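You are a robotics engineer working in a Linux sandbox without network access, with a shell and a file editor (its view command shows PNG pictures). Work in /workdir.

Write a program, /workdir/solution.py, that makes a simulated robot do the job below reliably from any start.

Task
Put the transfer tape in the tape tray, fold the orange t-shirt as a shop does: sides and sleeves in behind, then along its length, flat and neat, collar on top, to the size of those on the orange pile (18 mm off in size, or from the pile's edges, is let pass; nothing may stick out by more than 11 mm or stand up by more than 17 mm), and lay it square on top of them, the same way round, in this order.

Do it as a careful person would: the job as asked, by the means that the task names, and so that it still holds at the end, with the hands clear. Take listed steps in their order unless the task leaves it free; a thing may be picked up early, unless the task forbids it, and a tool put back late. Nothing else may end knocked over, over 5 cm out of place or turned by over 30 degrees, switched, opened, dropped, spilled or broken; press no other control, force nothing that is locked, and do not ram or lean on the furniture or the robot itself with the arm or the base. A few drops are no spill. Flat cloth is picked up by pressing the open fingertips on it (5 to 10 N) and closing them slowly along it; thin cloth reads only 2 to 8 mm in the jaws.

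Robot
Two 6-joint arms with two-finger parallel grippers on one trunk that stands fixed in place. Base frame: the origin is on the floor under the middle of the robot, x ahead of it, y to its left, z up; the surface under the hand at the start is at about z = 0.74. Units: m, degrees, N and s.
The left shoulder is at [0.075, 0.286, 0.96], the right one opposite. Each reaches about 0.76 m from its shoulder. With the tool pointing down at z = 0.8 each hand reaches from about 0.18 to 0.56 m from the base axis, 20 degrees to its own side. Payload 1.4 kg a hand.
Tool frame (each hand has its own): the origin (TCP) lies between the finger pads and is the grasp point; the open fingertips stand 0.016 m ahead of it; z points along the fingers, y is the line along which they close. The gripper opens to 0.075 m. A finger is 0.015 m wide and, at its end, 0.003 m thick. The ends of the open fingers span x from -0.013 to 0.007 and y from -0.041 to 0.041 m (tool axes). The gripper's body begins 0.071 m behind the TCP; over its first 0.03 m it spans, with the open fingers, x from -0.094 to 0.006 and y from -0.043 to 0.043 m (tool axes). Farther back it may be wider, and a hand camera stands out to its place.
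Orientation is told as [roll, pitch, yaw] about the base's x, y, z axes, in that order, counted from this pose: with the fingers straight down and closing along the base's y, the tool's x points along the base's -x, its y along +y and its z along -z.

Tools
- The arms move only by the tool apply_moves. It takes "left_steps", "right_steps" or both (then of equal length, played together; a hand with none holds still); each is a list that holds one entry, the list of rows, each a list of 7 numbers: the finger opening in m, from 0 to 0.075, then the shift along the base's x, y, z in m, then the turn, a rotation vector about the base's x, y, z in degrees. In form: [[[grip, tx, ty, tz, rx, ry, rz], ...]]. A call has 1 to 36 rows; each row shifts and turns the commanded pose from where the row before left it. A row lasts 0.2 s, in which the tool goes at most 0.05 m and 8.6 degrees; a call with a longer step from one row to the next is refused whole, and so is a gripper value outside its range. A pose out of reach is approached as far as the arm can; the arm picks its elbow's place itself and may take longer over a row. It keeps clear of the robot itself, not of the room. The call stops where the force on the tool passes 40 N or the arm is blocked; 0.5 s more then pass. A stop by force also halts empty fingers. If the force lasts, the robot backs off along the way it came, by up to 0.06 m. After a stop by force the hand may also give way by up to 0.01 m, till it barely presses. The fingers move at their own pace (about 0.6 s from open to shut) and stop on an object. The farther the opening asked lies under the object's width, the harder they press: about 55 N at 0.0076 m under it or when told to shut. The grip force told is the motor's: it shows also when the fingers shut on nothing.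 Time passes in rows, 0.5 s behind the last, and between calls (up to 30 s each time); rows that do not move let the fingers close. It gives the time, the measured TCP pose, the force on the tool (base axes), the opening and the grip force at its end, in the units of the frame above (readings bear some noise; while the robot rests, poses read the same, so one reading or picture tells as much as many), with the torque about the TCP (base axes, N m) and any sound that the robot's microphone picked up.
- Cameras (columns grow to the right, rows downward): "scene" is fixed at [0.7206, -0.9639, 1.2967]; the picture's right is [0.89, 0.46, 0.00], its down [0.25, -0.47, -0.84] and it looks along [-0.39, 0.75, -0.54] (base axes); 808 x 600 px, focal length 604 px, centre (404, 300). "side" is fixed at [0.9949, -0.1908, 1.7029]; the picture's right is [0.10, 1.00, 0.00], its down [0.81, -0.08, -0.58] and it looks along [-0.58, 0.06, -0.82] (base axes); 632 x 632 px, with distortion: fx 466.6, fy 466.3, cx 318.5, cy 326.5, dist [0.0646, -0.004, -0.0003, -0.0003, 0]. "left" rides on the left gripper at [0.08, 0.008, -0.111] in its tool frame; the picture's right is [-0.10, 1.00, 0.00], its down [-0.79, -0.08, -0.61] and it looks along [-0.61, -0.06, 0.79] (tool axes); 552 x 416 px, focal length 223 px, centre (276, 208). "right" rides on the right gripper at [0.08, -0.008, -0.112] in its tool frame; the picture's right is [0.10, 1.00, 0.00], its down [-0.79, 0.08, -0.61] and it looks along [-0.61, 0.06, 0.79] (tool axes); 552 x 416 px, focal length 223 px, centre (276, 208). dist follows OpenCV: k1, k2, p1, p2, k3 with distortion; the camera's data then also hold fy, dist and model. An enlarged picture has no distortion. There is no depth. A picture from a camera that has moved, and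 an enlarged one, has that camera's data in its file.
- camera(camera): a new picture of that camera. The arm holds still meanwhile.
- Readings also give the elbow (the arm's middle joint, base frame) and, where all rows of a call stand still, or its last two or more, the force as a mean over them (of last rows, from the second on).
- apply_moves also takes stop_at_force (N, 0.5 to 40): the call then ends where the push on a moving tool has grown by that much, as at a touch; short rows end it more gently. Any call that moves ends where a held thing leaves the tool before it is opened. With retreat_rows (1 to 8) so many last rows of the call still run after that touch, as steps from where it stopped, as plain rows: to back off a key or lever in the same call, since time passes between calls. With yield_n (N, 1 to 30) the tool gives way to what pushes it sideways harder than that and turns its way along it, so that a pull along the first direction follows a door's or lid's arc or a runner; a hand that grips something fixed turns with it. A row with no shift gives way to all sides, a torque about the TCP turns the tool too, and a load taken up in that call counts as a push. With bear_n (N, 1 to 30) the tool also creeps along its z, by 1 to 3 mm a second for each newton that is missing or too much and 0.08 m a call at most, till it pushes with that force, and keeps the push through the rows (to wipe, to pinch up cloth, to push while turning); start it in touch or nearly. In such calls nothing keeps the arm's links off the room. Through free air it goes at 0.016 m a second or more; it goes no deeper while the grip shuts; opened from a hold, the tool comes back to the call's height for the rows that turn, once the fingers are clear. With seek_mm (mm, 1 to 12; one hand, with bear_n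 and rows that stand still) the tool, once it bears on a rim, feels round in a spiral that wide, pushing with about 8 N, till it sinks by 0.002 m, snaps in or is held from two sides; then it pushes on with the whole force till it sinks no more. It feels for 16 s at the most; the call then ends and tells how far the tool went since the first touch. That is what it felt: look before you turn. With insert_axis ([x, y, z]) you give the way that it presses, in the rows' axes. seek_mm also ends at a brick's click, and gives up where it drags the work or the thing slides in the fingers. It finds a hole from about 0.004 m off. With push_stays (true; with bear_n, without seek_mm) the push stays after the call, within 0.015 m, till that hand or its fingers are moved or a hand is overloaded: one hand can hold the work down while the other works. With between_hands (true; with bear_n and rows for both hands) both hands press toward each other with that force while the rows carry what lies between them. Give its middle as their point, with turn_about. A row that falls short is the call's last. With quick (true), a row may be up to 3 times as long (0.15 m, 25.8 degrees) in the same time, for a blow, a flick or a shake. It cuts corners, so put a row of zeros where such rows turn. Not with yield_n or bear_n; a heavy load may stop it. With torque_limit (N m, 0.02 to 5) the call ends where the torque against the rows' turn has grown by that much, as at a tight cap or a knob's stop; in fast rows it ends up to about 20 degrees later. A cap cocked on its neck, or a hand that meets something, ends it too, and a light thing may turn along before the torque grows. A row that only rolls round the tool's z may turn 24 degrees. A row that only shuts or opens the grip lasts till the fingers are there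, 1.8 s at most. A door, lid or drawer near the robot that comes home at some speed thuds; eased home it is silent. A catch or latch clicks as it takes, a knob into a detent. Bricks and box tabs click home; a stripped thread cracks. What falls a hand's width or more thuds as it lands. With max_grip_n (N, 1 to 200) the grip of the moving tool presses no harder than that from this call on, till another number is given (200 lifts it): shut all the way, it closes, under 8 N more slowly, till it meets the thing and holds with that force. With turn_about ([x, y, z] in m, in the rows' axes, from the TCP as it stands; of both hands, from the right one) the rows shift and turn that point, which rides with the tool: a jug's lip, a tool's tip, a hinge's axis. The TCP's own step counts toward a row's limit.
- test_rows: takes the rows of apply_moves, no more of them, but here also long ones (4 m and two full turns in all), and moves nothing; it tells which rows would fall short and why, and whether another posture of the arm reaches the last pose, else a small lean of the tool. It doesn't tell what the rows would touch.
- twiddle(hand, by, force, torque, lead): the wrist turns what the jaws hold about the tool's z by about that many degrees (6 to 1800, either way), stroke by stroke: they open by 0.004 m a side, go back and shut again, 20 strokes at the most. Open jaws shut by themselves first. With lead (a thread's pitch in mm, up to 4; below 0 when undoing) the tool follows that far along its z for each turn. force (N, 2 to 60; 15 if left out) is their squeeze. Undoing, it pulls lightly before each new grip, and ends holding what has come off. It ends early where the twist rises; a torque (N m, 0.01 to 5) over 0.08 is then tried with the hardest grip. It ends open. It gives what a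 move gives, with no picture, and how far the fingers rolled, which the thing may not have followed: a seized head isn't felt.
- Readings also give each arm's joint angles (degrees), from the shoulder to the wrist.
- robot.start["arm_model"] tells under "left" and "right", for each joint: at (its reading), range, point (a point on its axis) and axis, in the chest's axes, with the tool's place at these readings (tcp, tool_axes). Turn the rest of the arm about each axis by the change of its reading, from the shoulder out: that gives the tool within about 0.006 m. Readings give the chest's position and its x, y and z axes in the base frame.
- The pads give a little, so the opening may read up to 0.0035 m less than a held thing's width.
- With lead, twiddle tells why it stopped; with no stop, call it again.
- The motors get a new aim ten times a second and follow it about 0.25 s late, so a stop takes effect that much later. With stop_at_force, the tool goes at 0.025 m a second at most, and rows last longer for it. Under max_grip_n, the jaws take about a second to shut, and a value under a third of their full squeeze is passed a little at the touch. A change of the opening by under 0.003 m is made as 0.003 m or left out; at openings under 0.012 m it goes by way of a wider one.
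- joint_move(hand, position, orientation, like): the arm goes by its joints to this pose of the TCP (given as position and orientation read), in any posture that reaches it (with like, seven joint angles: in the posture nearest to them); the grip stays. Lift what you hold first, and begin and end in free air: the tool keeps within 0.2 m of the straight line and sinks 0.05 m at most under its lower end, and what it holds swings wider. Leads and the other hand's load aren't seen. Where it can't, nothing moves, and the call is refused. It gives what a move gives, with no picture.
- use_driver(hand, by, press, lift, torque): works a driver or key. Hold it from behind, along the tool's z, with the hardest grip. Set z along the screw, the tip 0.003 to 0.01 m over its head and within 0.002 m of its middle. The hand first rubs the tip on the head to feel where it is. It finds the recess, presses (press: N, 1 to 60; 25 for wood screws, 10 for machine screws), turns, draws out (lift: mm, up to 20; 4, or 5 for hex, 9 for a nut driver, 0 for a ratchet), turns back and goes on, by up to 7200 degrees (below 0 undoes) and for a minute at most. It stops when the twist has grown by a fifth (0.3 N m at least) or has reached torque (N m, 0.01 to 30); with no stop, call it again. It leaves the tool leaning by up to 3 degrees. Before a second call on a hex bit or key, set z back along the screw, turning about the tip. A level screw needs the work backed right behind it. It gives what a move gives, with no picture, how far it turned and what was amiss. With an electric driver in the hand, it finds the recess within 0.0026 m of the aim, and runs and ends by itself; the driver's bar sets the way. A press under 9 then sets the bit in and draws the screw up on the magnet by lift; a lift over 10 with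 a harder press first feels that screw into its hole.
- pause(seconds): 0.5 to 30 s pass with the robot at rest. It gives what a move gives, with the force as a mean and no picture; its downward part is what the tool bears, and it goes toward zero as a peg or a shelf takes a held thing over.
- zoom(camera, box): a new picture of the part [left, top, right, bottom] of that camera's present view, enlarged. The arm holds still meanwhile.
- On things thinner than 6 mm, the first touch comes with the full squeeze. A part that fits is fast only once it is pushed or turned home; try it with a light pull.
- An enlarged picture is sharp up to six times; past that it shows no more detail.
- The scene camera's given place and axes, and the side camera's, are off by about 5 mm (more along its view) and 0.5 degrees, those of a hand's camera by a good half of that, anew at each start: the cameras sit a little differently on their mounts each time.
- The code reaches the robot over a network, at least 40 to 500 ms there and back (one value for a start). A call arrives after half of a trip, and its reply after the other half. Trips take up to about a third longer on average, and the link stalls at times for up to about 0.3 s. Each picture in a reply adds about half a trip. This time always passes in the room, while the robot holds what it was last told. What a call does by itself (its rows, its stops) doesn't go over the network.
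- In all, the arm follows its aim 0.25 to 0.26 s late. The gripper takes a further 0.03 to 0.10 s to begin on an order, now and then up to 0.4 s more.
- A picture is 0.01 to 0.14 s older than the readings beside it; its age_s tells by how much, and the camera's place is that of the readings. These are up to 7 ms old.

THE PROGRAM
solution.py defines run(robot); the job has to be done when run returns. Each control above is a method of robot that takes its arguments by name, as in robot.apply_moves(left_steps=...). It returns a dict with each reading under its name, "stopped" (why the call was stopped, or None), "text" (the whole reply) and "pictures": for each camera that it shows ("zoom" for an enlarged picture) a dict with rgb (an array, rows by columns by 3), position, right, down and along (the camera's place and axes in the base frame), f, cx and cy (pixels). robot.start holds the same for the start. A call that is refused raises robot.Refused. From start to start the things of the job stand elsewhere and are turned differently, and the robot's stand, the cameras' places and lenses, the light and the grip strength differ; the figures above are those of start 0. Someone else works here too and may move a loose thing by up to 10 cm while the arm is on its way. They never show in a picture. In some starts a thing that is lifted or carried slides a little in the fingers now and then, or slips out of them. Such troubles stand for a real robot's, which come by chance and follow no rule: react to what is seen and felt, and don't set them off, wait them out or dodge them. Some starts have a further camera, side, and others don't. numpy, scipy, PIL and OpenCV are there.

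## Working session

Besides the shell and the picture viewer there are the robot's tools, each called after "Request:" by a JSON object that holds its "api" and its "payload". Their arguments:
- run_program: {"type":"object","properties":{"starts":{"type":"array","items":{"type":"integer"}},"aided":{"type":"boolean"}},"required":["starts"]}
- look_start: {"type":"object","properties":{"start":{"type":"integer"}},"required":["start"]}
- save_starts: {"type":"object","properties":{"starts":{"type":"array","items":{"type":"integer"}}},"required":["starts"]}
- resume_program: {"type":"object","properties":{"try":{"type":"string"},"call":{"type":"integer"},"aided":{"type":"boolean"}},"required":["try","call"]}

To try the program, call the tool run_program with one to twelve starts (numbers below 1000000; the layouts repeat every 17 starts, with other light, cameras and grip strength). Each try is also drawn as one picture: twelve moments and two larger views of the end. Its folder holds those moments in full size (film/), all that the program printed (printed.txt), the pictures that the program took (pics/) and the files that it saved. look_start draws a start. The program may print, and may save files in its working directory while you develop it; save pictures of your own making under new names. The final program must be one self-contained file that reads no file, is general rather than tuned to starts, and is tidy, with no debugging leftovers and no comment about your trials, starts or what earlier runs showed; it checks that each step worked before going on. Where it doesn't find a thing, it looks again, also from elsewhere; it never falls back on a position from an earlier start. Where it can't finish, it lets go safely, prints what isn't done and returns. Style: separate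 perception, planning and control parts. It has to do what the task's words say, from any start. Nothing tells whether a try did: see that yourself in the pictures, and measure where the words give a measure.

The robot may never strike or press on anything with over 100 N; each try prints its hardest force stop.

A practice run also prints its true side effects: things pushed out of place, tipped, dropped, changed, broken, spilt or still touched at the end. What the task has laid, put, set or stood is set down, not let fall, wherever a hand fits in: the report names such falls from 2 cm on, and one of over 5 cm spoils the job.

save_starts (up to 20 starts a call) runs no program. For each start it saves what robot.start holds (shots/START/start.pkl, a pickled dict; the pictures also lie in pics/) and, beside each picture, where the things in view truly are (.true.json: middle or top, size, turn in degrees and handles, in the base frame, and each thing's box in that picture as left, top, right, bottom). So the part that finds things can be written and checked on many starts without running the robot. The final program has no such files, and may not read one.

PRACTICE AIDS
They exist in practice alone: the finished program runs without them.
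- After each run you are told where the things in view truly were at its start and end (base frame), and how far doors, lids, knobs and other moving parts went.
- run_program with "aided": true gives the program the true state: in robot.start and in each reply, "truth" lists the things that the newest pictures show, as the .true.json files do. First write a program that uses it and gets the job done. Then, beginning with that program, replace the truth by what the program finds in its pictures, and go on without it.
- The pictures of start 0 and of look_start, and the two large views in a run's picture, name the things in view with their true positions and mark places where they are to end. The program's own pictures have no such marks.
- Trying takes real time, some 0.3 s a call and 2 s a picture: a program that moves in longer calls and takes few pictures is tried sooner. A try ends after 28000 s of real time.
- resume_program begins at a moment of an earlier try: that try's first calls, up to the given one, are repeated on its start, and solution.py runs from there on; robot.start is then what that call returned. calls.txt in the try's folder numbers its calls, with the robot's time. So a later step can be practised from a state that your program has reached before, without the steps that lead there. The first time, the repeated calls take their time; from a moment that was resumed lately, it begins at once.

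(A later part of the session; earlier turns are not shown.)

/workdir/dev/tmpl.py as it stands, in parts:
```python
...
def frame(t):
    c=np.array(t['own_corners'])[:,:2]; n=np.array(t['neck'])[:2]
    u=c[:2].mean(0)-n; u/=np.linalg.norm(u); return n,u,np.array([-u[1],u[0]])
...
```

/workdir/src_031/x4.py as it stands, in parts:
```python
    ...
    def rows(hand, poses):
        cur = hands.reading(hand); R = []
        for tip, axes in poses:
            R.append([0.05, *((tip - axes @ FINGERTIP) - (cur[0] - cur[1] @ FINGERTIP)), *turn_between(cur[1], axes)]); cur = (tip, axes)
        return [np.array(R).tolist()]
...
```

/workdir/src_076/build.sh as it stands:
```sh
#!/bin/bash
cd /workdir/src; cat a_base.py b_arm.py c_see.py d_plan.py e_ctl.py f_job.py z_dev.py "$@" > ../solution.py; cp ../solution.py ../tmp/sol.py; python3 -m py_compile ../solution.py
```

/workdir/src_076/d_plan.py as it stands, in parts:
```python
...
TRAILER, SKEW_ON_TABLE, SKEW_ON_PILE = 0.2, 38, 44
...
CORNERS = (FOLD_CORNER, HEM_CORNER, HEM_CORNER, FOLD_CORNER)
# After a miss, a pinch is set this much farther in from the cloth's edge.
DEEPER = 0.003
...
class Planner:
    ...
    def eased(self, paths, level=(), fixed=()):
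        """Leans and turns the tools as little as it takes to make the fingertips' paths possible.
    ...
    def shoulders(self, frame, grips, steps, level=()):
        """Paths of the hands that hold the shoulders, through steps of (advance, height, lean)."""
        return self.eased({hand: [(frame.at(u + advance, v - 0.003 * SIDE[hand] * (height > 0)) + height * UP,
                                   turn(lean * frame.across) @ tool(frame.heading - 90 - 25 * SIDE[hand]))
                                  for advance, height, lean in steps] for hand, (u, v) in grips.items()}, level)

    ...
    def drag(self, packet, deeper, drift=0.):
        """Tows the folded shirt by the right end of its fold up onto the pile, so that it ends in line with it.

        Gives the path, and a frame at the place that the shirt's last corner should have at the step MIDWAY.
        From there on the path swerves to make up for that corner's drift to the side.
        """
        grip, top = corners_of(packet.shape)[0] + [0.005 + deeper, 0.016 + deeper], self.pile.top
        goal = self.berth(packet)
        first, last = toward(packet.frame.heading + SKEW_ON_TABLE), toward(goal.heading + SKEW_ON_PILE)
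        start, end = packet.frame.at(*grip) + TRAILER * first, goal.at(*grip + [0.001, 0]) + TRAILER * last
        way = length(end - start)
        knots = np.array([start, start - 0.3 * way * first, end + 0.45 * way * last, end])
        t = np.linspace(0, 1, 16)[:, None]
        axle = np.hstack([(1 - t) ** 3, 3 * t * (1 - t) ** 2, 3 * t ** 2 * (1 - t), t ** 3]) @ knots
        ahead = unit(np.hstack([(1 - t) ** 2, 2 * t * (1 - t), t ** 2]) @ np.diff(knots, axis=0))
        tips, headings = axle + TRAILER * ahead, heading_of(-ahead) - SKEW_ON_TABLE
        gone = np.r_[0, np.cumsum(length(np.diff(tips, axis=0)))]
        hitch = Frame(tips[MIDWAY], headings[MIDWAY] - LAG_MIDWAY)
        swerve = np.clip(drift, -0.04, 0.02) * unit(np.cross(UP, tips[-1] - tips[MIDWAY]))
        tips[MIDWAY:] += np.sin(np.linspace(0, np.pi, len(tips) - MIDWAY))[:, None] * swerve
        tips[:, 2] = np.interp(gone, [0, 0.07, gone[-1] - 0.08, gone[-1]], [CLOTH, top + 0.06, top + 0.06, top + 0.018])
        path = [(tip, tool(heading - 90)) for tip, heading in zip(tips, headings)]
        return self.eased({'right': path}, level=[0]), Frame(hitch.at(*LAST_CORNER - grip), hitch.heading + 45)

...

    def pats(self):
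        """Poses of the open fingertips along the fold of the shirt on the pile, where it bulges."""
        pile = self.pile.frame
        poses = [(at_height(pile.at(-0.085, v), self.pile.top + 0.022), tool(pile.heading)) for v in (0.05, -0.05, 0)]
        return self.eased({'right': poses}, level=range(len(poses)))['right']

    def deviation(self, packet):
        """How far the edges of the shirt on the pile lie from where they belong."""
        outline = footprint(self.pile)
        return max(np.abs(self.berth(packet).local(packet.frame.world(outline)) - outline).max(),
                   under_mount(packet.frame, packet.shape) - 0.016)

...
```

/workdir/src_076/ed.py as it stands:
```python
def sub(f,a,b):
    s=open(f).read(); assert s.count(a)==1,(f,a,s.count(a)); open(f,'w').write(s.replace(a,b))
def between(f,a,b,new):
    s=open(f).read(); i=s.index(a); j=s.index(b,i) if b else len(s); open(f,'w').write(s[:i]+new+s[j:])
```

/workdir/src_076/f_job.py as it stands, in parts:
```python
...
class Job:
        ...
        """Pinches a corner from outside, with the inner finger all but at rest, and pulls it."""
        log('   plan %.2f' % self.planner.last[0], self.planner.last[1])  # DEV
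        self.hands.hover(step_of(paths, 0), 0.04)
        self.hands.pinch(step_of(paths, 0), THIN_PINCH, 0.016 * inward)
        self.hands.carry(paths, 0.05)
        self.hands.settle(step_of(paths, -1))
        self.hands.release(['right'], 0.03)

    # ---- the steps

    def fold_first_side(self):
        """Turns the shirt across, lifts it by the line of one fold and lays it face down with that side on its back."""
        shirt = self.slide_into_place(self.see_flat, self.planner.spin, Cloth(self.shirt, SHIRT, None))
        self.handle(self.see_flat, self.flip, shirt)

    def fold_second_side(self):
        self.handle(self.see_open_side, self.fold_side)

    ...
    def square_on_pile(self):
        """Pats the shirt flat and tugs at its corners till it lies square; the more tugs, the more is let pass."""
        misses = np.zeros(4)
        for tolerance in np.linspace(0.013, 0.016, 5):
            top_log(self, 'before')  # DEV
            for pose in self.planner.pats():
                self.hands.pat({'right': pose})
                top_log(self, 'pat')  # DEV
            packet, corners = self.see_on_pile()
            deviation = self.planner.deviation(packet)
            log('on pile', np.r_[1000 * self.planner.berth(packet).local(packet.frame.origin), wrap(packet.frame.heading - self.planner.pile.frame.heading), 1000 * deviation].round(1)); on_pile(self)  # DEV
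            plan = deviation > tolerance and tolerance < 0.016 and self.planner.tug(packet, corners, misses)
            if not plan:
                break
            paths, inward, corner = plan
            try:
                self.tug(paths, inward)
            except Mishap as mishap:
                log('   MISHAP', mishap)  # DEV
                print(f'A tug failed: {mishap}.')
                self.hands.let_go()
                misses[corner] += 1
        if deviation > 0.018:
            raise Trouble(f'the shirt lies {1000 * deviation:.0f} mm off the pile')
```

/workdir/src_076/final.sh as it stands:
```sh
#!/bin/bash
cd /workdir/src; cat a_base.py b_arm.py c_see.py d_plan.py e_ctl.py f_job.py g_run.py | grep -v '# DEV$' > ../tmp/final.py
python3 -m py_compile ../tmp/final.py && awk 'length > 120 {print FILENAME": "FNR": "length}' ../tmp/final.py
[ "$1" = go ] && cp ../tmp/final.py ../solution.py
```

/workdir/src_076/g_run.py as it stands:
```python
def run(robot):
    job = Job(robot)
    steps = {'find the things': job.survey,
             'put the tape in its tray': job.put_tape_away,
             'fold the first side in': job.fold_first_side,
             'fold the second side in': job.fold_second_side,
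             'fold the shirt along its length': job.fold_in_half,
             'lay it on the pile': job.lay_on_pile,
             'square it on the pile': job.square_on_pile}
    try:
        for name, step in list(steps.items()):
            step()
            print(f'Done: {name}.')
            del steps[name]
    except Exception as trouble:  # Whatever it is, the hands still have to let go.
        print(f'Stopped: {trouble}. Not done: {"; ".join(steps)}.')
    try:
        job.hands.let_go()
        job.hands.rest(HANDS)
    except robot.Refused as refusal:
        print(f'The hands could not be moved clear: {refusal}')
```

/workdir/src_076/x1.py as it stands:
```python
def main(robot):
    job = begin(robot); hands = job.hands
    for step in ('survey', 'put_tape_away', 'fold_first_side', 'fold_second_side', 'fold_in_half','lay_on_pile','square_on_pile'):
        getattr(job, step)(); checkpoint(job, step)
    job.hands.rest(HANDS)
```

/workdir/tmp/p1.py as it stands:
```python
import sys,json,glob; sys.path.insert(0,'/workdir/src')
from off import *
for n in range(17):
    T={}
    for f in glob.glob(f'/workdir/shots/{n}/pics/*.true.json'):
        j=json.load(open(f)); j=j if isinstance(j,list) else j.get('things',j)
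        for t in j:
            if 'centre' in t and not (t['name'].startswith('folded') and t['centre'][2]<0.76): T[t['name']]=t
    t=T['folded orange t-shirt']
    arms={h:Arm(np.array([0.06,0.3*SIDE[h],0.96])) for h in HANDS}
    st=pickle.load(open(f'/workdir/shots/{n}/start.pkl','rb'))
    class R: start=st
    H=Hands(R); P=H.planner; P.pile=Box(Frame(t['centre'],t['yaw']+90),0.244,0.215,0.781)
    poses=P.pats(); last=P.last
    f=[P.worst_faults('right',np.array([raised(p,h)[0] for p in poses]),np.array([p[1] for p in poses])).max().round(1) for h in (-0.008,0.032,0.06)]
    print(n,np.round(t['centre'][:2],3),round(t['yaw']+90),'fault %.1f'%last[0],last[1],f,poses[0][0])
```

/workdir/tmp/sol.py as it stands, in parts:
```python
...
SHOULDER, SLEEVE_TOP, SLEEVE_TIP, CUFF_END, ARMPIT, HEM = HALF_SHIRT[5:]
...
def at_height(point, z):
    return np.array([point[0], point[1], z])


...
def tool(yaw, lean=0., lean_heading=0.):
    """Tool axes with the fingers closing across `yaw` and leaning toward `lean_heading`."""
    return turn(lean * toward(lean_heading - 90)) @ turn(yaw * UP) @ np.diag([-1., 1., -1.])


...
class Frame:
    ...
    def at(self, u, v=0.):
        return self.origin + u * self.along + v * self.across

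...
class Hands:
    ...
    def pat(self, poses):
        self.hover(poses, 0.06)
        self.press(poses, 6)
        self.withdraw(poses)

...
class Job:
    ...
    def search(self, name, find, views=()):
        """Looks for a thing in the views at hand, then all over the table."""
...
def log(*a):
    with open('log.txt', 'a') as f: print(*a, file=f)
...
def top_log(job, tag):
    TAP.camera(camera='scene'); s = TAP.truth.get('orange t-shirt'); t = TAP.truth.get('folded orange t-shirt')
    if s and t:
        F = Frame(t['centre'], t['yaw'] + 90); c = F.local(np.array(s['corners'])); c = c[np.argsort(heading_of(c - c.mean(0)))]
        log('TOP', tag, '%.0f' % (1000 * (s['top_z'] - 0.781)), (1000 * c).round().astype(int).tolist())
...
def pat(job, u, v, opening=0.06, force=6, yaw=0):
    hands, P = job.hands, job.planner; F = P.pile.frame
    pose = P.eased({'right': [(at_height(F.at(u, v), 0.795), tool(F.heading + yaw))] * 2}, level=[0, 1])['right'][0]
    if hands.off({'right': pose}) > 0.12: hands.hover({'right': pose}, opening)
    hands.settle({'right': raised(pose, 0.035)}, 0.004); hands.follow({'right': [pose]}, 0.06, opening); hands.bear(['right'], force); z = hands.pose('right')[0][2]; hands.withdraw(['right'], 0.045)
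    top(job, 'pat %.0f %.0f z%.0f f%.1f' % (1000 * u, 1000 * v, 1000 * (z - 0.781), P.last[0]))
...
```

View /workdir/tmp/m.png

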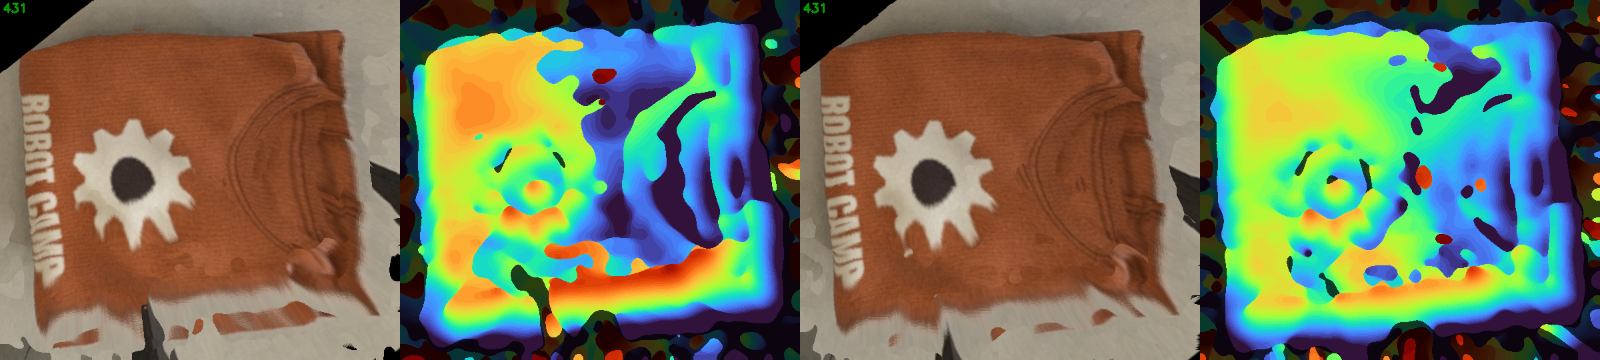

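```bash
cd /workdir/src; python3 - <<'EOF'
from ed import sub, between
between('d_plan.py','    def pats(self):','    def deviation(self','''    def pats(self):
        """Poses of the open fingertips on the shirt on the pile."""
        pile = self.pile.frame
        poses = [(at_height(pile.at(*spot), self.pile.top + 0.022), tool(pile.heading)) for spot in PAT_SPOTS]
        return self.eased({'right': poses}, level=range(len(poses)))['right']

''')
sub('d_plan.py','''# After a miss, a pinch''','''# Where the shirt on the pile is patted flat: along its fold, then along its sides up to the shoulders.
PAT_SPOTS = ((-0.085, 0), *product((-0.085, -0.035, 0.02, 0.07), (0.052, -0.052)))
# After a miss, a pinch''')
EOF
./build.sh x1.py; sed -i 's/0.244,0.215,0.781/0.232,0.208,0.773/' ../tmp/p1.py; python3 ../tmp/p1.py | sed 's/np.float64//g' | cut -c1-80
```

```text
0 [ 0.277 -0.566] -1 fault 0.0 [0. 0. 0.] [(0.0), (0.0), (0.0)] [ 0.192  -0.5645
1 [ 0.317 -0.503] -10 fault 0.0 [0. 2. 0.] [(4.0), (0.0), (0.0)] [ 0.2333 -0.488
2 [ 0.33  -0.535] -10 fault 0.0 [0. 0. 0.] [(3.6), (0.0), (0.0)] [ 0.2463 -0.520
3 [ 0.318 -0.399] 8 fault 0.0 [0. 2. 0.] [(4.0), (0.0), (0.0)] [ 0.2338 -0.4108 
4 [ 0.359 -0.536] 2 fault 0.0 [0. 0. 0.] [(0.0), (3.0), (7.0)] [ 0.2741 -0.539  
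5 [ 0.312 -0.408] 13 fault 0.0 [0. 2. 0.] [(4.0), (0.0), (0.0)] [ 0.2292 -0.4271
6 [ 0.391 -0.541] 21 fault 0.0 [2. 5. 0.] [(0.0), (3.8), (7.8)] [ 0.3116 -0.5715
7 [ 0.32  -0.545] 8 fault 0.0 [0. 0. 0.] [(0.0), (0.0), (0.0)] [ 0.2358 -0.5568 
8 [ 0.322 -0.356] 6 fault 0.0 [0. 2. 0.] [(4.0), (0.0), (0.0)] [ 0.2375 -0.3649 
9 [ 0.347 -0.329] -5 fault 0.0 [0. 2. 0.] [(4.0), (0.0), (0.0)] [ 0.2623 -0.3216
10 [ 0.291 -0.441] -3 fault 0.0 [0. 2. 0.] [(4.0), (0.0), (0.0)] [ 0.2061 -0.436
11 [ 0.288 -0.376] 0 fault 0.0 [ 0. 12.  0.] [(3.6), (0.0), (0.0)] [ 0.203 -0.37
12 [ 0.41  -0.479] -1 fault 0.0 [0. 4. 0.] [(0.0), (3.7), (7.8)] [ 0.325  -0.477
13 [ 0.406 -0.517] 3 fault 0.0 [0. 8. 0.] [(0.0), (3.8), (7.8)] [ 0.3211 -0.5214
14 [ 0.313 -0.324] 23 fault 0.0 [1. 3. 0.] [(4.0), (0.0), (0.0)] [ 0.2348 -0.357
15 [ 0.402 -0.482] -12 fault 0.0 [0. 2. 0.] [(0.0), (3.7), (7.7)] [ 0.3189 -0.46
16 [ 0.287 -0.458] -11 fault 0.0 [0. 2. 0.] [(4.0), (0.0), (0.0)] [ 0.2036 -0.44
```

Request:
{"api": "run_program", "payload": {"starts": [432,436,437,438,441,444,445,446,447,448,449,450], "aided": true}}

```text
start 432: the program ran to its end; ended at 632 s after 495 calls; force stops 0; side effects: none; picture: runs/078_start432/film.png
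truly, at the start (base frame, m): transfer tape middle [0.439, -0.358, 0.75], turned -157.0 degrees; tape tray top [0.5, 0.3, 0.744], turned -90.0 degrees; orange t-shirt middle [0.418, -0.103, 0.742], its own corners (two of the hem, then the upper outer ends) [[0.674, -0.29, 0.742], [0.681, 0.074, 0.743], [0.297, 0.174, 0.743], [0.286, -0.375, 0.743]], the middle of its top edge [0.194, -0.099, 0.742], 100% lying open; folded orange t-shirt middle [0.32, -0.545, 0.771], turned -82.0 degrees; folded orange t-shirt middle [0.322, -0.548, 0.75], turned -85.0 degrees; tape tray middle [0.5, 0.3, 0.754], turned -90.0 degrees
truly, at the end (base frame, m): transfer tape middle [0.497, 0.297, 0.754], turned -68.0 degrees; tape tray top [0.5, 0.3, 0.744], turned -90.0 degrees; orange t-shirt middle [0.3, -0.543, 0.791], its own corners (two of the hem, then the upper outer ends) [[0.434, -0.49, 0.799], [0.451, -0.567, 0.794], [0.276, -0.519, 0.792], [0.283, -0.576, 0.792]], the middle of its top edge [0.402, -0.532, 0.787], 30% lying open; folded orange t-shirt middle [0.32, -0.545, 0.771], turned -82.0 degrees; tape tray middle [0.5, 0.3, 0.754], turned -90.0 degrees; folded orange t-shirt middle [0.322, -0.548, 0.75], turned -85.0 degrees

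start 436: the program ran to its end; ended at 594 s after 443 calls; force stops 0; side effects: none; picture: runs/078_start436/film.png
truly, at the start (base frame, m): transfer tape middle [0.533, -0.294, 0.75], turned 25.0 degrees; tape tray top [0.5, 0.5, 0.744], turned -90.0 degrees; orange t-shirt middle [0.422, 0.114, 0.742], its own corners (two of the hem, then the upper outer ends) [[0.7, -0.04, 0.742], [0.661, 0.323, 0.743], [0.267, 0.373, 0.743], [0.325, -0.172, 0.743]], the middle of its top edge [0.199, 0.09, 0.742], 100% lying open; folded orange t-shirt middle [0.288, -0.376, 0.771], turned -90.0 degrees; folded orange t-shirt middle [0.285, -0.384, 0.75], turned -92.0 degrees
truly, at the end (base frame, m): transfer tape middle [0.493, 0.497, 0.754], turned 123.0 degrees; tape tray top [0.5, 0.5, 0.744], turned -90.0 degrees; orange t-shirt middle [0.27, -0.376, 0.792], its own corners (two of the hem, then the upper outer ends) [[0.406, -0.349, 0.792], [0.406, -0.406, 0.795], [0.258, -0.423, 0.796], [0.234, -0.365, 0.787]], the middle of its top edge [0.374, -0.384, 0.787], 29% lying open; folded orange t-shirt middle [0.288, -0.376, 0.771], turned -90.0 degrees; folded orange t-shirt middle [0.285, -0.384, 0.75], turned -92.0 degrees; tape tray middle [0.5, 0.5, 0.754], turned -90.0 degrees
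truly, parts that move: blue mailer tuck flap turns from 90 (shut) to 0 (open) degrees: -0 at the start, -0 to -0 on the way, -0 at the end
The tape is not in the hand.

start 437: the program ran to its end; ended at 573 s after 349 calls; force stops 0; side effects: none; picture: runs/078_start437/film.png
truly, at the start (base frame, m): transfer tape middle [0.655, -0.387, 0.75], turned 60.0 degrees; tape tray top [0.55, 0.35, 0.744], turned -90.0 degrees; orange t-shirt middle [0.466, -0.048, 0.742], its own corners (two of the hem, then the upper outer ends) [[0.723, -0.234, 0.742], [0.728, 0.13, 0.743], [0.344, 0.228, 0.743], [0.335, -0.32, 0.743]], the middle of its top edge [0.242, -0.044, 0.742], 100% lying open; folded orange t-shirt middle [0.41, -0.479, 0.771], turned -91.0 degrees; folded orange t-shirt middle [0.408, -0.489, 0.75], turned -93.0 degrees; tape tray middle [0.55, 0.35, 0.754], turned -90.0 degrees
truly, at the end (base frame, m): transfer tape middle [0.546, 0.35, 0.754], turned -168.0 degrees; orange t-shirt middle [0.392, -0.48, 0.791], its own corners (two of the hem, then the upper outer ends) [[0.519, -0.446, 0.797], [0.525, -0.518, 0.795], [0.384, -0.438, 0.789], [0.408, -0.527, 0.796]], the middle of its top edge [0.502, -0.489, 0.788], 28% lying open; folded orange t-shirt middle [0.41, -0.48, 0.771], turned -91.0 degrees; folded orange t-shirt middle [0.408, -0.489, 0.75], turned -93.0 degrees; tape tray middle [0.55, 0.35, 0.754], turned -90.0 degrees

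start 438: the program ran to its end; ended at 483 s after 350 calls; force stops 0; side effects: none; picture: runs/078_start438/film.png
truly, at the start (base frame, m): transfer tape middle [0.59, -0.311, 0.75], turned -2.0 degrees; tape tray top [0.55, 0.35, 0.744], turned -90.0 degrees; orange t-shirt middle [0.43, -0.042, 0.742], its own corners (two of the hem, then the upper outer ends) [[0.7, -0.209, 0.742], [0.679, 0.155, 0.743], [0.288, 0.225, 0.743], [0.319, -0.323, 0.743]], the middle of its top edge [0.206, -0.054, 0.742], 100% lying open; folded orange t-shirt middle [0.406, -0.517, 0.771], turned -87.0 degrees; folded orange t-shirt middle [0.405, -0.524, 0.75], turned -90.0 degrees; tape tray middle [0.55, 0.35, 0.754], turned -90.0 degrees
truly, at the end (base frame, m): transfer tape middle [0.552, 0.349, 0.754], turned 86.0 degrees; tape tray top [0.55, 0.35, 0.744], turned -90.0 degrees; orange t-shirt middle [0.384, -0.518, 0.792], its own corners (two of the hem, then the upper outer ends) [[0.517, -0.476, 0.798], [0.521, -0.523, 0.796], [0.373, -0.498, 0.789], [0.398, -0.564, 0.795]], the middle of its top edge [0.489, -0.51, 0.788], 28% lying open; folded orange t-shirt middle [0.406, -0.517, 0.771], turned -87.0 degrees; folded orange t-shirt middle [0.405, -0.524, 0.75], turned -90.0 degrees; tape tray middle [0.55, 0.35, 0.754], turned -90.0 degrees

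start 441: the program ran to its end; ended at 469 s after 338 calls; force stops 0; side effects: none; picture: runs/078_start441/film.png
truly, at the start (base frame, m): transfer tape middle [0.552, -0.37, 0.75], turned -41.0 degrees; tape tray top [0.5, 0.35, 0.744], turned -90.0 degrees; orange t-shirt middle [0.429, -0.032, 0.742], its own corners (two of the hem, then the upper outer ends) [[0.687, -0.217, 0.742], [0.69, 0.148, 0.743], [0.305, 0.244, 0.743], [0.3, -0.305, 0.743]], the middle of its top edge [0.205, -0.03, 0.742], 100% lying open; tape tray middle [0.5, 0.35, 0.754], turned -90.0 degrees; folded orange t-shirt middle [0.287, -0.458, 0.771], turned -101.0 degrees; folded orange t-shirt middle [0.283, -0.471, 0.75], turned -104.0 degrees
truly, at the end (base frame, m): transfer tape middle [0.497, 0.35, 0.754], turned 50.0 degrees; tape tray top [0.5, 0.35, 0.744], turned -90.0 degrees; orange t-shirt middle [0.272, -0.457, 0.791], its own corners (two of the hem, then the upper outer ends) [[0.408, -0.449, 0.798], [0.4, -0.53, 0.793], [0.254, -0.43, 0.788], [0.266, -0.497, 0.793]], the middle of its top edge [0.379, -0.482, 0.787], 30% lying open; folded orange t-shirt middle [0.287, -0.458, 0.771], turned -101.0 degrees; folded orange t-shirt middle [0.283, -0.471, 0.75], turned -104.0 degrees; tape tray middle [0.5, 0.35, 0.754], turned -90.0 degrees

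start 444: the program ran to its end; ended at 449 s after 334 calls; force stops 0; side effects: none; picture: runs/078_start444/film.png
truly, at the start (base frame, m): transfer tape middle [0.535, -0.489, 0.75], turned 7.0 degrees; tape tray top [0.5, 0.3, 0.744], turned -90.0 degrees; orange t-shirt middle [0.409, -0.115, 0.742], its own corners (two of the hem, then the upper outer ends) [[0.66, -0.309, 0.742], [0.677, 0.056, 0.743], [0.295, 0.165, 0.743], [0.27, -0.383, 0.743]], the middle of its top edge [0.185, -0.104, 0.742], 100% lying open; folded orange t-shirt middle [0.33, -0.535, 0.771], turned -100.0 degrees; folded orange t-shirt middle [0.327, -0.55, 0.75], turned -102.0 degrees; tape tray middle [0.5, 0.3, 0.754], turned -90.0 degrees
truly, at the end (base frame, m): transfer tape middle [0.497, 0.298, 0.754], turned 111.0 degrees; tape tray top [0.5, 0.3, 0.744], turned -90.0 degrees; orange t-shirt middle [0.308, -0.537, 0.792], its own corners (two of the hem, then the upper outer ends) [[0.445, -0.535, 0.789], [0.436, -0.591, 0.801], [0.282, -0.501, 0.79], [0.307, -0.576, 0.794]], the middle of its top edge [0.413, -0.553, 0.787], 29% lying open; folded orange t-shirt middle [0.33, -0.535, 0.771], turned -100.0 degrees; tape tray middle [0.5, 0.3, 0.754], turned -90.0 degrees; folded orange t-shirt middle [0.327, -0.55, 0.75], turned -102.0 degrees

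start 445: the program ran to its end; ended at 458 s after 347 calls; force stops 0; side effects: none; picture: runs/078_start445/film.png
truly, at the start (base frame, m): transfer tape middle [0.529, -0.421, 0.75], turned -23.0 degrees; tape tray top [0.5, 0.45, 0.744], turned -90.0 degrees; orange t-shirt middle [0.429, 0.05, 0.742], its own corners (two of the hem, then the upper outer ends) [[0.678, -0.147, 0.742], [0.698, 0.217, 0.743], [0.318, 0.331, 0.743], [0.287, -0.217, 0.743]], the middle of its top edge [0.205, 0.062, 0.742], 100% lying open; folded orange t-shirt middle [0.318, -0.399, 0.771], turned -82.0 degrees; folded orange t-shirt middle [0.321, -0.402, 0.75], turned -85.0 degrees; tape tray middle [0.5, 0.45, 0.754], turned -90.0 degrees
truly, at the end (base frame, m): transfer tape middle [0.496, 0.451, 0.754], turned 80.0 degrees; tape tray top [0.5, 0.45, 0.744], turned -90.0 degrees; orange t-shirt middle [0.311, -0.408, 0.793], its own corners (two of the hem, then the upper outer ends) [[0.438, -0.37, 0.793], [0.444, -0.419, 0.794], [0.268, -0.446, 0.789], [0.258, -0.377, 0.791]], the middle of its top edge [0.428, -0.412, 0.793], 27% lying open; folded orange t-shirt middle [0.318, -0.4, 0.771], turned -82.0 degrees; folded orange t-shirt middle [0.321, -0.402, 0.75], turned -85.0 degrees; tape tray middle [0.5, 0.45, 0.754], turned -90.0 degrees
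truly, parts that move: blue mailer tuck flap turns from 90 (shut) to 0 (open) degrees: -0 at the start, -0 to -0 on the way, -0 at the end

start 446: the program ran to its end; ended at 507 s after 341 calls; force stops 0; side effects: none; picture: runs/078_start446/film.png
truly, at the start (base frame, m): transfer tape middle [0.505, -0.285, 0.75], turned -176.0 degrees; tape tray top [0.55, 0.35, 0.744], turned -90.0 degrees; orange t-shirt middle [0.415, -0.042, 0.742], its own corners (two of the hem, then the upper outer ends) [[0.678, -0.219, 0.742], [0.671, 0.145, 0.743], [0.283, 0.229, 0.743], [0.294, -0.319, 0.743]], the middle of its top edge [0.191, -0.047, 0.742], 100% lying open; folded orange t-shirt middle [0.359, -0.536, 0.771], turned -88.0 degrees; folded orange t-shirt middle [0.357, -0.544, 0.75], turned -91.0 degrees; tape tray middle [0.55, 0.35, 0.754], turned -90.0 degrees
truly, at the end (base frame, m): transfer tape middle [0.546, 0.349, 0.754], turned -107.0 degrees; tape tray top [0.55, 0.35, 0.744], turned -90.0 degrees; orange t-shirt middle [0.335, -0.537, 0.792], its own corners (two of the hem, then the upper outer ends) [[0.474, -0.496, 0.799], [0.475, -0.555, 0.796], [0.32, -0.506, 0.794], [0.324, -0.574, 0.796]], the middle of its top edge [0.437, -0.523, 0.789], 29% lying open; folded orange t-shirt middle [0.359, -0.536, 0.771], turned -88.0 degrees; folded orange t-shirt middle [0.357, -0.544, 0.75], turned -91.0 degrees; tape tray middle [0.55, 0.35, 0.754], turned -90.0 degrees

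start 447: the program ran to its end; ended at 637 s after 414 calls; force stops 0; side effects: none; picture: runs/078_start447/film.png
truly, at the start (base frame, m): transfer tape middle [0.646, -0.335, 0.75], turned 9.0 degrees; tape tray top [0.5, 0.45, 0.744], turned -90.0 degrees; orange t-shirt middle [0.438, 0.077, 0.742], its own corners (two of the hem, then the upper outer ends) [[0.689, -0.117, 0.742], [0.706, 0.247, 0.743], [0.324, 0.357, 0.743], [0.298, -0.191, 0.743]], the middle of its top edge [0.214, 0.088, 0.742], 100% lying open; folded orange t-shirt middle [0.313, -0.408, 0.771], turned -77.0 degrees; folded orange t-shirt middle [0.315, -0.409, 0.75], turned -80.0 degrees; tape tray middle [0.5, 0.45, 0.754], turned -90.0 degrees
truly, at the end (base frame, m): transfer tape middle [0.496, 0.448, 0.754], turned 110.0 degrees; tape tray top [0.5, 0.45, 0.744], turned -90.0 degrees; orange t-shirt middle [0.298, -0.413, 0.791], its own corners (two of the hem, then the upper outer ends) [[0.416, -0.35, 0.79], [0.432, -0.41, 0.794], [0.293, -0.383, 0.789], [0.321, -0.462, 0.795]], the middle of its top edge [0.408, -0.407, 0.79], 29% lying open; folded orange t-shirt middle [0.313, -0.408, 0.771], turned -77.0 degrees; folded orange t-shirt middle [0.315, -0.409, 0.75], turned -80.0 degrees; tape tray middle [0.5, 0.45, 0.754], turned -90.0 degrees
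truly, parts that move: blue mailer tuck flap turns from 90 (shut) to 0 (open) degrees: -0 at the start, -0 to -0 on the way, -0 at the end

start 448: the program ran to its end; ended at 570 s after 340 calls; force stops 0; side effects: none; picture: runs/078_start448/film.png
truly, at the start (base frame, m): transfer tape middle [0.664, -0.461, 0.75], turned -137.0 degrees; tape tray top [0.55, 0.3, 0.744], turned -90.0 degrees; orange t-shirt middle [0.412, -0.116, 0.742], its own corners (two of the hem, then the upper outer ends) [[0.684, -0.28, 0.742], [0.658, 0.084, 0.743], [0.266, 0.149, 0.742], [0.305, -0.398, 0.743]], the middle of its top edge [0.188, -0.131, 0.742], 100% lying open; folded orange t-shirt middle [0.391, -0.541, 0.771], turned -69.0 degrees; folded orange t-shirt middle [0.394, -0.545, 0.75], turned -72.0 degrees
truly, at the end (base frame, m): transfer tape middle [0.543, 0.3, 0.754], turned -39.0 degrees; tape tray top [0.55, 0.3, 0.744], turned -90.0 degrees; orange t-shirt middle [0.363, -0.549, 0.792], its own corners (two of the hem, then the upper outer ends) [[0.478, -0.468, 0.789], [0.509, -0.531, 0.795], [0.369, -0.621, 0.791], [0.357, -0.586, 0.797]], the middle of its top edge [0.465, -0.521, 0.787], 30% lying open; folded orange t-shirt middle [0.391, -0.541, 0.771], turned -69.0 degrees; folded orange t-shirt middle [0.394, -0.545, 0.75], turned -72.0 degrees; tape tray middle [0.55, 0.3, 0.754], turned -90.0 degrees

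start 449: the program ran to its end; ended at 663 s after 415 calls; force stops 0; side effects: none; picture: runs/078_start449/film.png
truly, at the start (base frame, m): transfer tape middle [0.439, -0.358, 0.75], turned -157.0 degrees; tape tray top [0.5, 0.3, 0.744], turned -90.0 degrees; orange t-shirt middle [0.418, -0.103, 0.742], its own corners (two of the hem, then the upper outer ends) [[0.674, -0.29, 0.742], [0.681, 0.074, 0.743], [0.297, 0.174, 0.743], [0.286, -0.375, 0.743]], the middle of its top edge [0.194, -0.099, 0.742], 100% lying open; folded orange t-shirt middle [0.32, -0.545, 0.771], turned -82.0 degrees; folded orange t-shirt middle [0.322, -0.548, 0.75], turned -85.0 degrees; tape tray middle [0.5, 0.3, 0.754], turned -90.0 degrees
truly, at the end (base frame, m): transfer tape middle [0.494, 0.3, 0.754], turned -68.0 degrees; tape tray top [0.5, 0.3, 0.744], turned -90.0 degrees; orange t-shirt middle [0.298, -0.544, 0.792], its own corners (two of the hem, then the upper outer ends) [[0.427, -0.497, 0.8], [0.449, -0.578, 0.795], [0.295, -0.547, 0.792], [0.242, -0.543, 0.792]], the middle of its top edge [0.405, -0.52, 0.791], 30% lying open; folded orange t-shirt middle [0.32, -0.545, 0.771], turned -82.0 degrees; tape tray middle [0.5, 0.3, 0.754], turned -90.0 degrees; folded orange t-shirt middle [0.322, -0.548, 0.75], turned -85.0 degrees

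start 450: the program ran to its end; ended at 473 s after 352 calls; force stops 0; side effects: none; picture: runs/078_start450/film.png
truly, at the start (base frame, m): transfer tape middle [0.534, -0.359, 0.75], turned -86.0 degrees; tape tray top [0.55, 0.5, 0.744], turned -90.0 degrees; orange t-shirt middle [0.475, 0.08, 0.742], its own corners (two of the hem, then the upper outer ends) [[0.741, -0.094, 0.742], [0.728, 0.27, 0.743], [0.339, 0.35, 0.743], [0.357, -0.199, 0.743]], the middle of its top edge [0.251, 0.072, 0.742], 100% lying open; folded orange t-shirt middle [0.322, -0.356, 0.771], turned -84.0 degrees; folded orange t-shirt middle [0.324, -0.36, 0.75], turned -86.0 degrees; tape tray middle [0.55, 0.5, 0.754], turned -90.0 degrees
truly, at the end (base frame, m): transfer tape middle [0.545, 0.496, 0.754], turned 23.0 degrees; tape tray top [0.55, 0.5, 0.744], turned -90.0 degrees; orange t-shirt middle [0.31, -0.356, 0.792], its own corners (two of the hem, then the upper outer ends) [[0.437, -0.307, 0.798], [0.445, -0.368, 0.791], [0.311, -0.414, 0.791], [0.278, -0.37, 0.787]], the middle of its top edge [0.421, -0.341, 0.789], 29% lying open; folded orange t-shirt middle [0.322, -0.356, 0.771], turned -84.0 degrees; folded orange t-shirt middle [0.324, -0.36, 0.75], turned -86.0 degrees; tape tray middle [0.55, 0.5, 0.754], turned -90.0 degrees
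truly, parts that move: blue mailer tuck flap turns from 90 (shut) to 0 (open) degrees: -0 at the start, -0 to -0 on the way, -0 at the end
```

```bash
cd /workdir; cat > tmp/ps.py <<'EOF'
import sys,glob,re,json
for d in sorted(glob.glob(f'/workdir/runs/{sys.argv[1]}_start*')):
    L=open(d+'/log.txt').read().split('CHECKPOINT lay_on_pile')[-1].split('\n'); out='== '+d[-3:]; cur=None
    for l in L:
        if l.startswith('TOP'):
            _,tag,t,c=l.split(' ',3); c=c.replace(' ','')
            if tag=='before': out+=f'\n  B{t} {c} | '
            else: out+=t+' '; cur=c
        elif l.startswith('on pile'): out+=f'{cur} | '+re.sub(' +',' ',l[8:])
        elif re.search('MISHAP|tug at|Trouble|Error|unsettled|NOTE|STOPPED',l): out+=' {'+re.sub(' +',' ',l)[:70]+'} '
    print(out)
EOF
python3 tmp/ps.py 078
```

```text
== 432
  B36 [[-123,-97],[124,-81],[112,119],[-131,100]] | 34 32 32 32 32 32 32 32 31 [[-124,-96],[124,-81],[112,119],[-133,100]] | [-4.5 12.4 3.8 20.3] { tug at 1 [ 0.1244 -0.0621] by [[-7, 0], [7, -12], [0, 0], [0, 0]]} 
  B32 [[-115,-100],[127,-91],[119,114],[-127,98]] | 32 32 32 32 32 32 31 31 29 [[-116,-99],[127,-91],[119,115],[-127,98]] | [ 1.6 9.7 3.5 17.1] { tug at 0 [-0.1098 -0.0843] by [[-10, 0], [4, -8], [0, 0], [0, 0]]} 
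  B29 [[-123,-97],[126,-91],[119,113],[-127,99]] | 30 30 30 30 29 29 29 29 29 [[-123,-97],[126,-91],[119,113],[-127,100]] | [-0.5 8. 1.3 10.8]
== 436
  B42 [[-112,-109],[126,-93],[115,106],[-112,88]] | 41 33 33 34 34 33 33 33 33 [[-114,-108],[126,-94],[115,106],[-115,87]] | [-6.2 0.7 3.7 13. ] { tug at 0 [-0.1208 -0.092 ] by [[-5, 4], [2, -5], [5, 1], [0, 0]]} 
  B34 [[-118,-99],[126,-94],[115,106],[-115,88]] | 34 32 31 33 33 33 33 33 33 [[-115,-106],[126,-94],[115,106],[-117,88]] | [-6.9 1.2 2.2 11. ]
== 437
  B36 [[-121,-100],[122,-86],[107,117],[-128,87]] | 36 29 29 29 29 29 29 29 28 [[-122,-100],[122,-86],[107,117],[-131,88]] | [-1. 1.1 2.9 7.1]
== 438
  B35 [[-115,-105],[123,-83],[110,111],[-127,92]] | 34 34 35 35 32 33 32 32 31 [[-109,-110],[123,-83],[109,111],[-128,92]] | [ 2.7 3.4 4. 11.8]
== 441
  B37 [[-115,-113],[127,-100],[117,109],[-115,99]] | 38 29 29 30 30 30 30 30 30 [[-116,-113],[127,-100],[117,109],[-118,98]] | [-6.5 -0.8 3. 12.2]
== 444
  B39 [[-115,-109],[125,-94],[111,106],[-128,79]] | 39 34 34 34 34 34 34 34 33 [[-117,-109],[125,-95],[111,107],[-128,79]] | [-1.4 -1.6 3.1 8.1]
== 445
  B37 [[-102,-107],[124,-102],[124,93],[-104,89]] | 35 35 35 35 34 34 34 34 32 [[-108,-104],[124,-102],[124,94],[-107,90]] | [ 7. -5.9 0. 7. ]
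== 446
  B39 [[-118,-109],[125,-86],[111,109],[-127,85]] | 38 30 28 29 29 29 29 29 29 [[-119,-110],[125,-86],[111,110],[-132,86]] | [0.5 0.4 3.8 8.3]
== 447
  B35 [[-105,-103],[122,-88],[112,113],[-119,91]] | 32 32 32 32 32 32 32 32 28 [[-108,-104],[122,-88],[112,113],[-121,91]] | [-0.3 4.2 4.3 13.1] { tug at 0 [-0.1125 -0.081 ] by [[-8, 6], [3, -6], [0, 0], [0, 0]]} 
  B37 [[-118,-100],[120,-88],[111,113],[-121,93]] | 34 34 29 29 29 29 28 28 28 [[-121,-101],[120,-88],[111,113],[-121,93]] | [-2.9 2.7 1.7 6.2]
== 448
  B36 [[-125,-103],[122,-83],[103,120],[-133,95]] | 34 34 34 34 30 30 30 30 30 [[-127,-104],[122,-83],[102,120],[-135,95]] | [-5.9 4.1 3.7 12.8]
== 449
  B41 [[-116,-102],[115,-90],[104,111],[-131,94]] | 37 34 34 33 33 32 32 32 32 [[-119,-101],[115,-90],[105,112],[-134,95]] | [-9.9 9. 3.5 16.5] { tug at 1 [ 0.1134 -0.0729] by [[-1, 1], [6, -13], [0, 0], [1, 2]]} 
  B33 [[-112,-103],[118,-103],[112,105],[-130,93]] | 32 32 32 32 32 32 32 32 32 [[-113,-103],[118,-103],[112,104],[-131,93]] | [-2.3 5. 0.6 6.1]
== 450
  B38 [[-110,-104],[131,-86],[114,113],[-117,92]] | 37 37 37 37 37 37 37 37 32 [[-111,-103],[131,-86],[114,113],[-121,91]] | [3. 2.2 1.6 6. ]
```

```bash
cd /workdir; grep -n "SKEW_ON_PILE\b.*=\|MIDWAY, LAG" src_0*/d_plan.py | cut -c1-140; python3 - <<'EOF'
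import glob,re,numpy as np,json,collections
R=collections.defaultdict(list)
for d in sorted(glob.glob('/workdir/runs/0[3-7]*_start*/log.txt')):
    s=open(d).read(); m=re.search(r'^on pile \[(.*?)\]',s,re.M); o=re.search(r'ONPILE mid (\[.*?\]) (\S+) ADCB (\[\[.*?\]\])',s)
    if m and o:
        v=[float(x) for x in m.group(1).split()]; c=np.array(json.loads(o.group(3)),float)
        side=np.degrees(np.mean([np.arctan2(*(c[1]-c[0])[::-1]),np.arctan2(*(c[2]-c[3])[::-1])]))
        end=np.degrees(np.mean([np.arctan2(*(c[3]-c[0])[::-1]),np.arctan2(*(c[2]-c[1])[::-1])]))-90
        if len(v)==4: R[d.split('/')[3][:3]].append(v+json.loads(o.group(1))+[side,end])
np.set_printoptions(precision=1,suppress=True,linewidth=200)
for k,v in R.items():
    if len(v)>3: v=np.array(v); print(k,len(v),np.median(v,0),v.std(0))
EOF
```

```text
src_044/d_plan.py:11:TRAILER, SKEW_ON_TABLE, SKEW_ON_PILE = 0.2, 38, 43
src_054/d_plan.py:11:TRAILER, SKEW_ON_TABLE, SKEW_ON_PILE = 0.2, 38, 44
src_054/d_plan.py:13:MIDWAY, LAG_MIDWAY, SWERVE = 11, 10.5, 0.005
src_059/d_plan.py:11:TRAILER, SKEW_ON_TABLE, SKEW_ON_PILE = 0.2, 38, 44
src_059/d_plan.py:13:MIDWAY, LAG_MIDWAY, LAST_CORNER = 11, 10.5, (0.078, 0.112)
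src_076/d_plan.py:11:TRAILER, SKEW_ON_TABLE, SKEW_ON_PILE = 0.2, 38, 44
src_076/d_plan.py:13:MIDWAY, LAG_MIDWAY, LAST_CORNER = 11, 10.5, (0.078, 0.112)
044 12 [ 5.5 -5.2 -1.2 15.3  8.  -4.   0.5 -0.8] [ 5.5  9.1  5.1 11.5  9.7  7.5  4.7  5.4]
049 12 [ 3.9 -0.6  0.3 16.4  7.5  1.   2.9  0.7] [ 8.   8.3  4.9 10.   9.8  7.2  3.7  3.5]
054 12 [-1.8 -0.5  0.7  9.6 -2.  -2.5  1.4  0.6] [7.4 6.1 1.8 7.8 6.6 5.4 2.  1.9]
076 12 [-4.1  0.8  1.9 10.1 -2.5 -1.   2.9  1.6] [4.3 3.8 1.6 3.7 6.9 5.1 2.  1.8]
078 12 [-1.2  1.7  3.6 12.  -1.5  3.   4.7  3.5] [4.7 4.6 1.2 4.1 5.2 4.4 1.4 1.3]
```

```bash
cd /workdir; python3 - <<'EOF'
import glob,re,numpy as np,json
np.set_printoptions(precision=1,suppress=True,linewidth=200)
for run in ('054','076','078'):
    C=[];rows=[]
    for d in sorted(glob.glob(f'/workdir/runs/{run}_start*/log.txt')):
        s=open(d).read(); o=re.search(r'ONPILE mid (\[.*?\]) (\S+) ADCB (\[\[.*?\]\]).*pile seen (\[.*?\]) (\S+)',s); h=re.search(r'^HEM (\S+)',s,re.M)
        m=re.search(r'^on pile \[(.*?)\]',s,re.M)
        if not o: continue
        c=np.array(json.loads(o.group(3)),float); C.append(c)
        rows.append((d.split('start')[1][:3],int(d.split('start')[1][:3])%17,h and h.group(1),m.group(1).split()[2],o.group(4),o.group(5)))
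    print(run,np.mean(C,0).tolist().__repr__()[:0],np.mean(C,0).ravel(),np.std(C,0).ravel()); print(rows)
EOF
```

```text
054  [-113.2 -105.2  114.8  -99.9  114.3   99.8 -117.6   93.1] [ 7.8  5.6  7.6  6.9  7.7 10.1  8.3  5.7]
[('391', 0, '-4.1', '-0.2', '[-6, -3]', '0.3'), ('392', 1, '0.3', '1.9', '[-3, -5]', '0.0'), ('393', 2, '-1.3', '2.4', '[-2, -5]', '1.3'), ('394', 3, '5.8', '-2.8', '[-4, -1]', '0.3'), ('395', 4, '-4.0', '0.7', '[-6, -3]', '-0.2'), ('400', 9, '0.6', '0.7', '[-4, -1]', '-0.1'), ('401', 10, '-5.4', '0.4', '[3, -7]', '-0.5'), ('402', 11, '0.0', '4.2', '[-4, -2]', '0.4'), ('403', 12, '-3.3', '3.4', '[-5, -4]', '0.6'), ('405', 14, '-3.1', '0.2', '[-2, 0]', '0.0'), ('406', 15, '-3.8', '0.5', '[-3, -5]', '0.4'), ('407', 16, '-1.2', '2.1', '[-2, -3]', '0.4')]
076  [-115.7 -105.4  116.4  -96.3  113.7  103.2 -120.5   92.2] [7.  5.3 9.7 8.5 8.4 6.2 6.4 8.8]
[('432', 7, '-33.1', '-1.8', '[-4, -4]', '-0.4'), ('433', 8, '0.7', '0.9', '[-1, -2]', '1.2'), ('434', 9, '11.8', '0.9', '[-4, -2]', '-0.3'), ('435', 10, '-3.5', '0.6', '[4, -6]', '-0.7'), ('436', 11, '7.7', '3.3', '[-4, -2]', '0.2'), ('437', 12, '-34.3', '3.3', '[-4, -4]', '0.8'), ('438', 13, '-6.7', '1.8', '[-5, -5]', '0.2'), ('439', 14, '-6.8', '2.', '[-4, 0]', '0.2'), ('440', 15, '-26.3', '-0.4', '[-3, -5]', '0.4'), ('441', 16, '-18.6', '3.6', '[-4, -1]', '0.3'), ('442', 0, '1.7', '3.2', '[-6, -2]', '0.3'), ('443', 1, '10.4', '3.', '[-3, -7]', '0.0')]
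078  [-116.2 -105.2  123.8  -89.5  111.6  110.9 -125.2   91. ] [6.1 4.7 3.6 6.5 5.5 6.6 8.4 5.5]
[('432', 7, '-17.7', '3.8', '[-4, -4]', '-0.3'), ('436', 11, '-5.9', '3.7', '[-4, -3]', '0.4'), ('437', 12, '-5.3', '2.9', '[-4, -3]', '0.9'), ('438', 13, '12.0', '4.', '[-7, -4]', '0.3'), ('441', 16, '7.8', '3.', '[-4, -2]', '0.3'), ('444', 2, '0.6', '3.1', '[-2, -5]', '1.2'), ('445', 3, '4.5', '0.', '[-3, 0]', '0.2'), ('446', 4, '-6.3', '3.8', '[-7, -5]', '0.0'), ('447', 5, '4.4', '4.3', '[-3, -2]', '-0.3'), ('448', 6, '4.2', '3.7', '[-7, -1]', '0.5'), ('449', 7, '-31.7', '3.5', '[-4, -3]', '-0.6'), ('450', 8, '-12.1', '1.6', '[-2, -2]', '1.1')]
```

```bash
cd /workdir/src; rm -rf ../src_078; cp -r ../src ../src_078; python3 - <<'EOF'
from ed import sub, between
sub('d_plan.py','0.2, 38, 44','0.2, 38, 42')
sub('d_plan.py','''        start, end = packet.frame.at(*grip) + TRAILER * first, goal.at(*grip + [0.001, 0]) + TRAILER * last
''','''        start, end = packet.frame.at(*grip) + TRAILER * first, goal.at(*grip + [-0.001, 0.004]) + TRAILER * last
''')
sub('f_job.py','''            top_log(self, 'before')  # DEV
            for pose in self.planner.pats():
                self.hands.pat({'right': pose})
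                top_log(self, 'pat')  # DEV
''','''            top_log(self, 'before')  # DEV
            self.pat_flat()
            top_log(self, 'pat')  # DEV
''')
sub('f_job.py','''    # ---- the steps
''','''    def pat_flat(self):
        """Presses the bulges out of the shirt on the pile; a spot that the hand doesn't get to is left out."""
        for pose in self.planner.pats():
            with suppress(Mishap):
                self.hands.pat({'right': pose})

    # ---- the steps
''')
sub('g_run.py',"'square it on the pile'","'pat it flat and square it on the pile'")
EOF
./final.sh; ./build.sh x1.py
```

```text
(no output)
```

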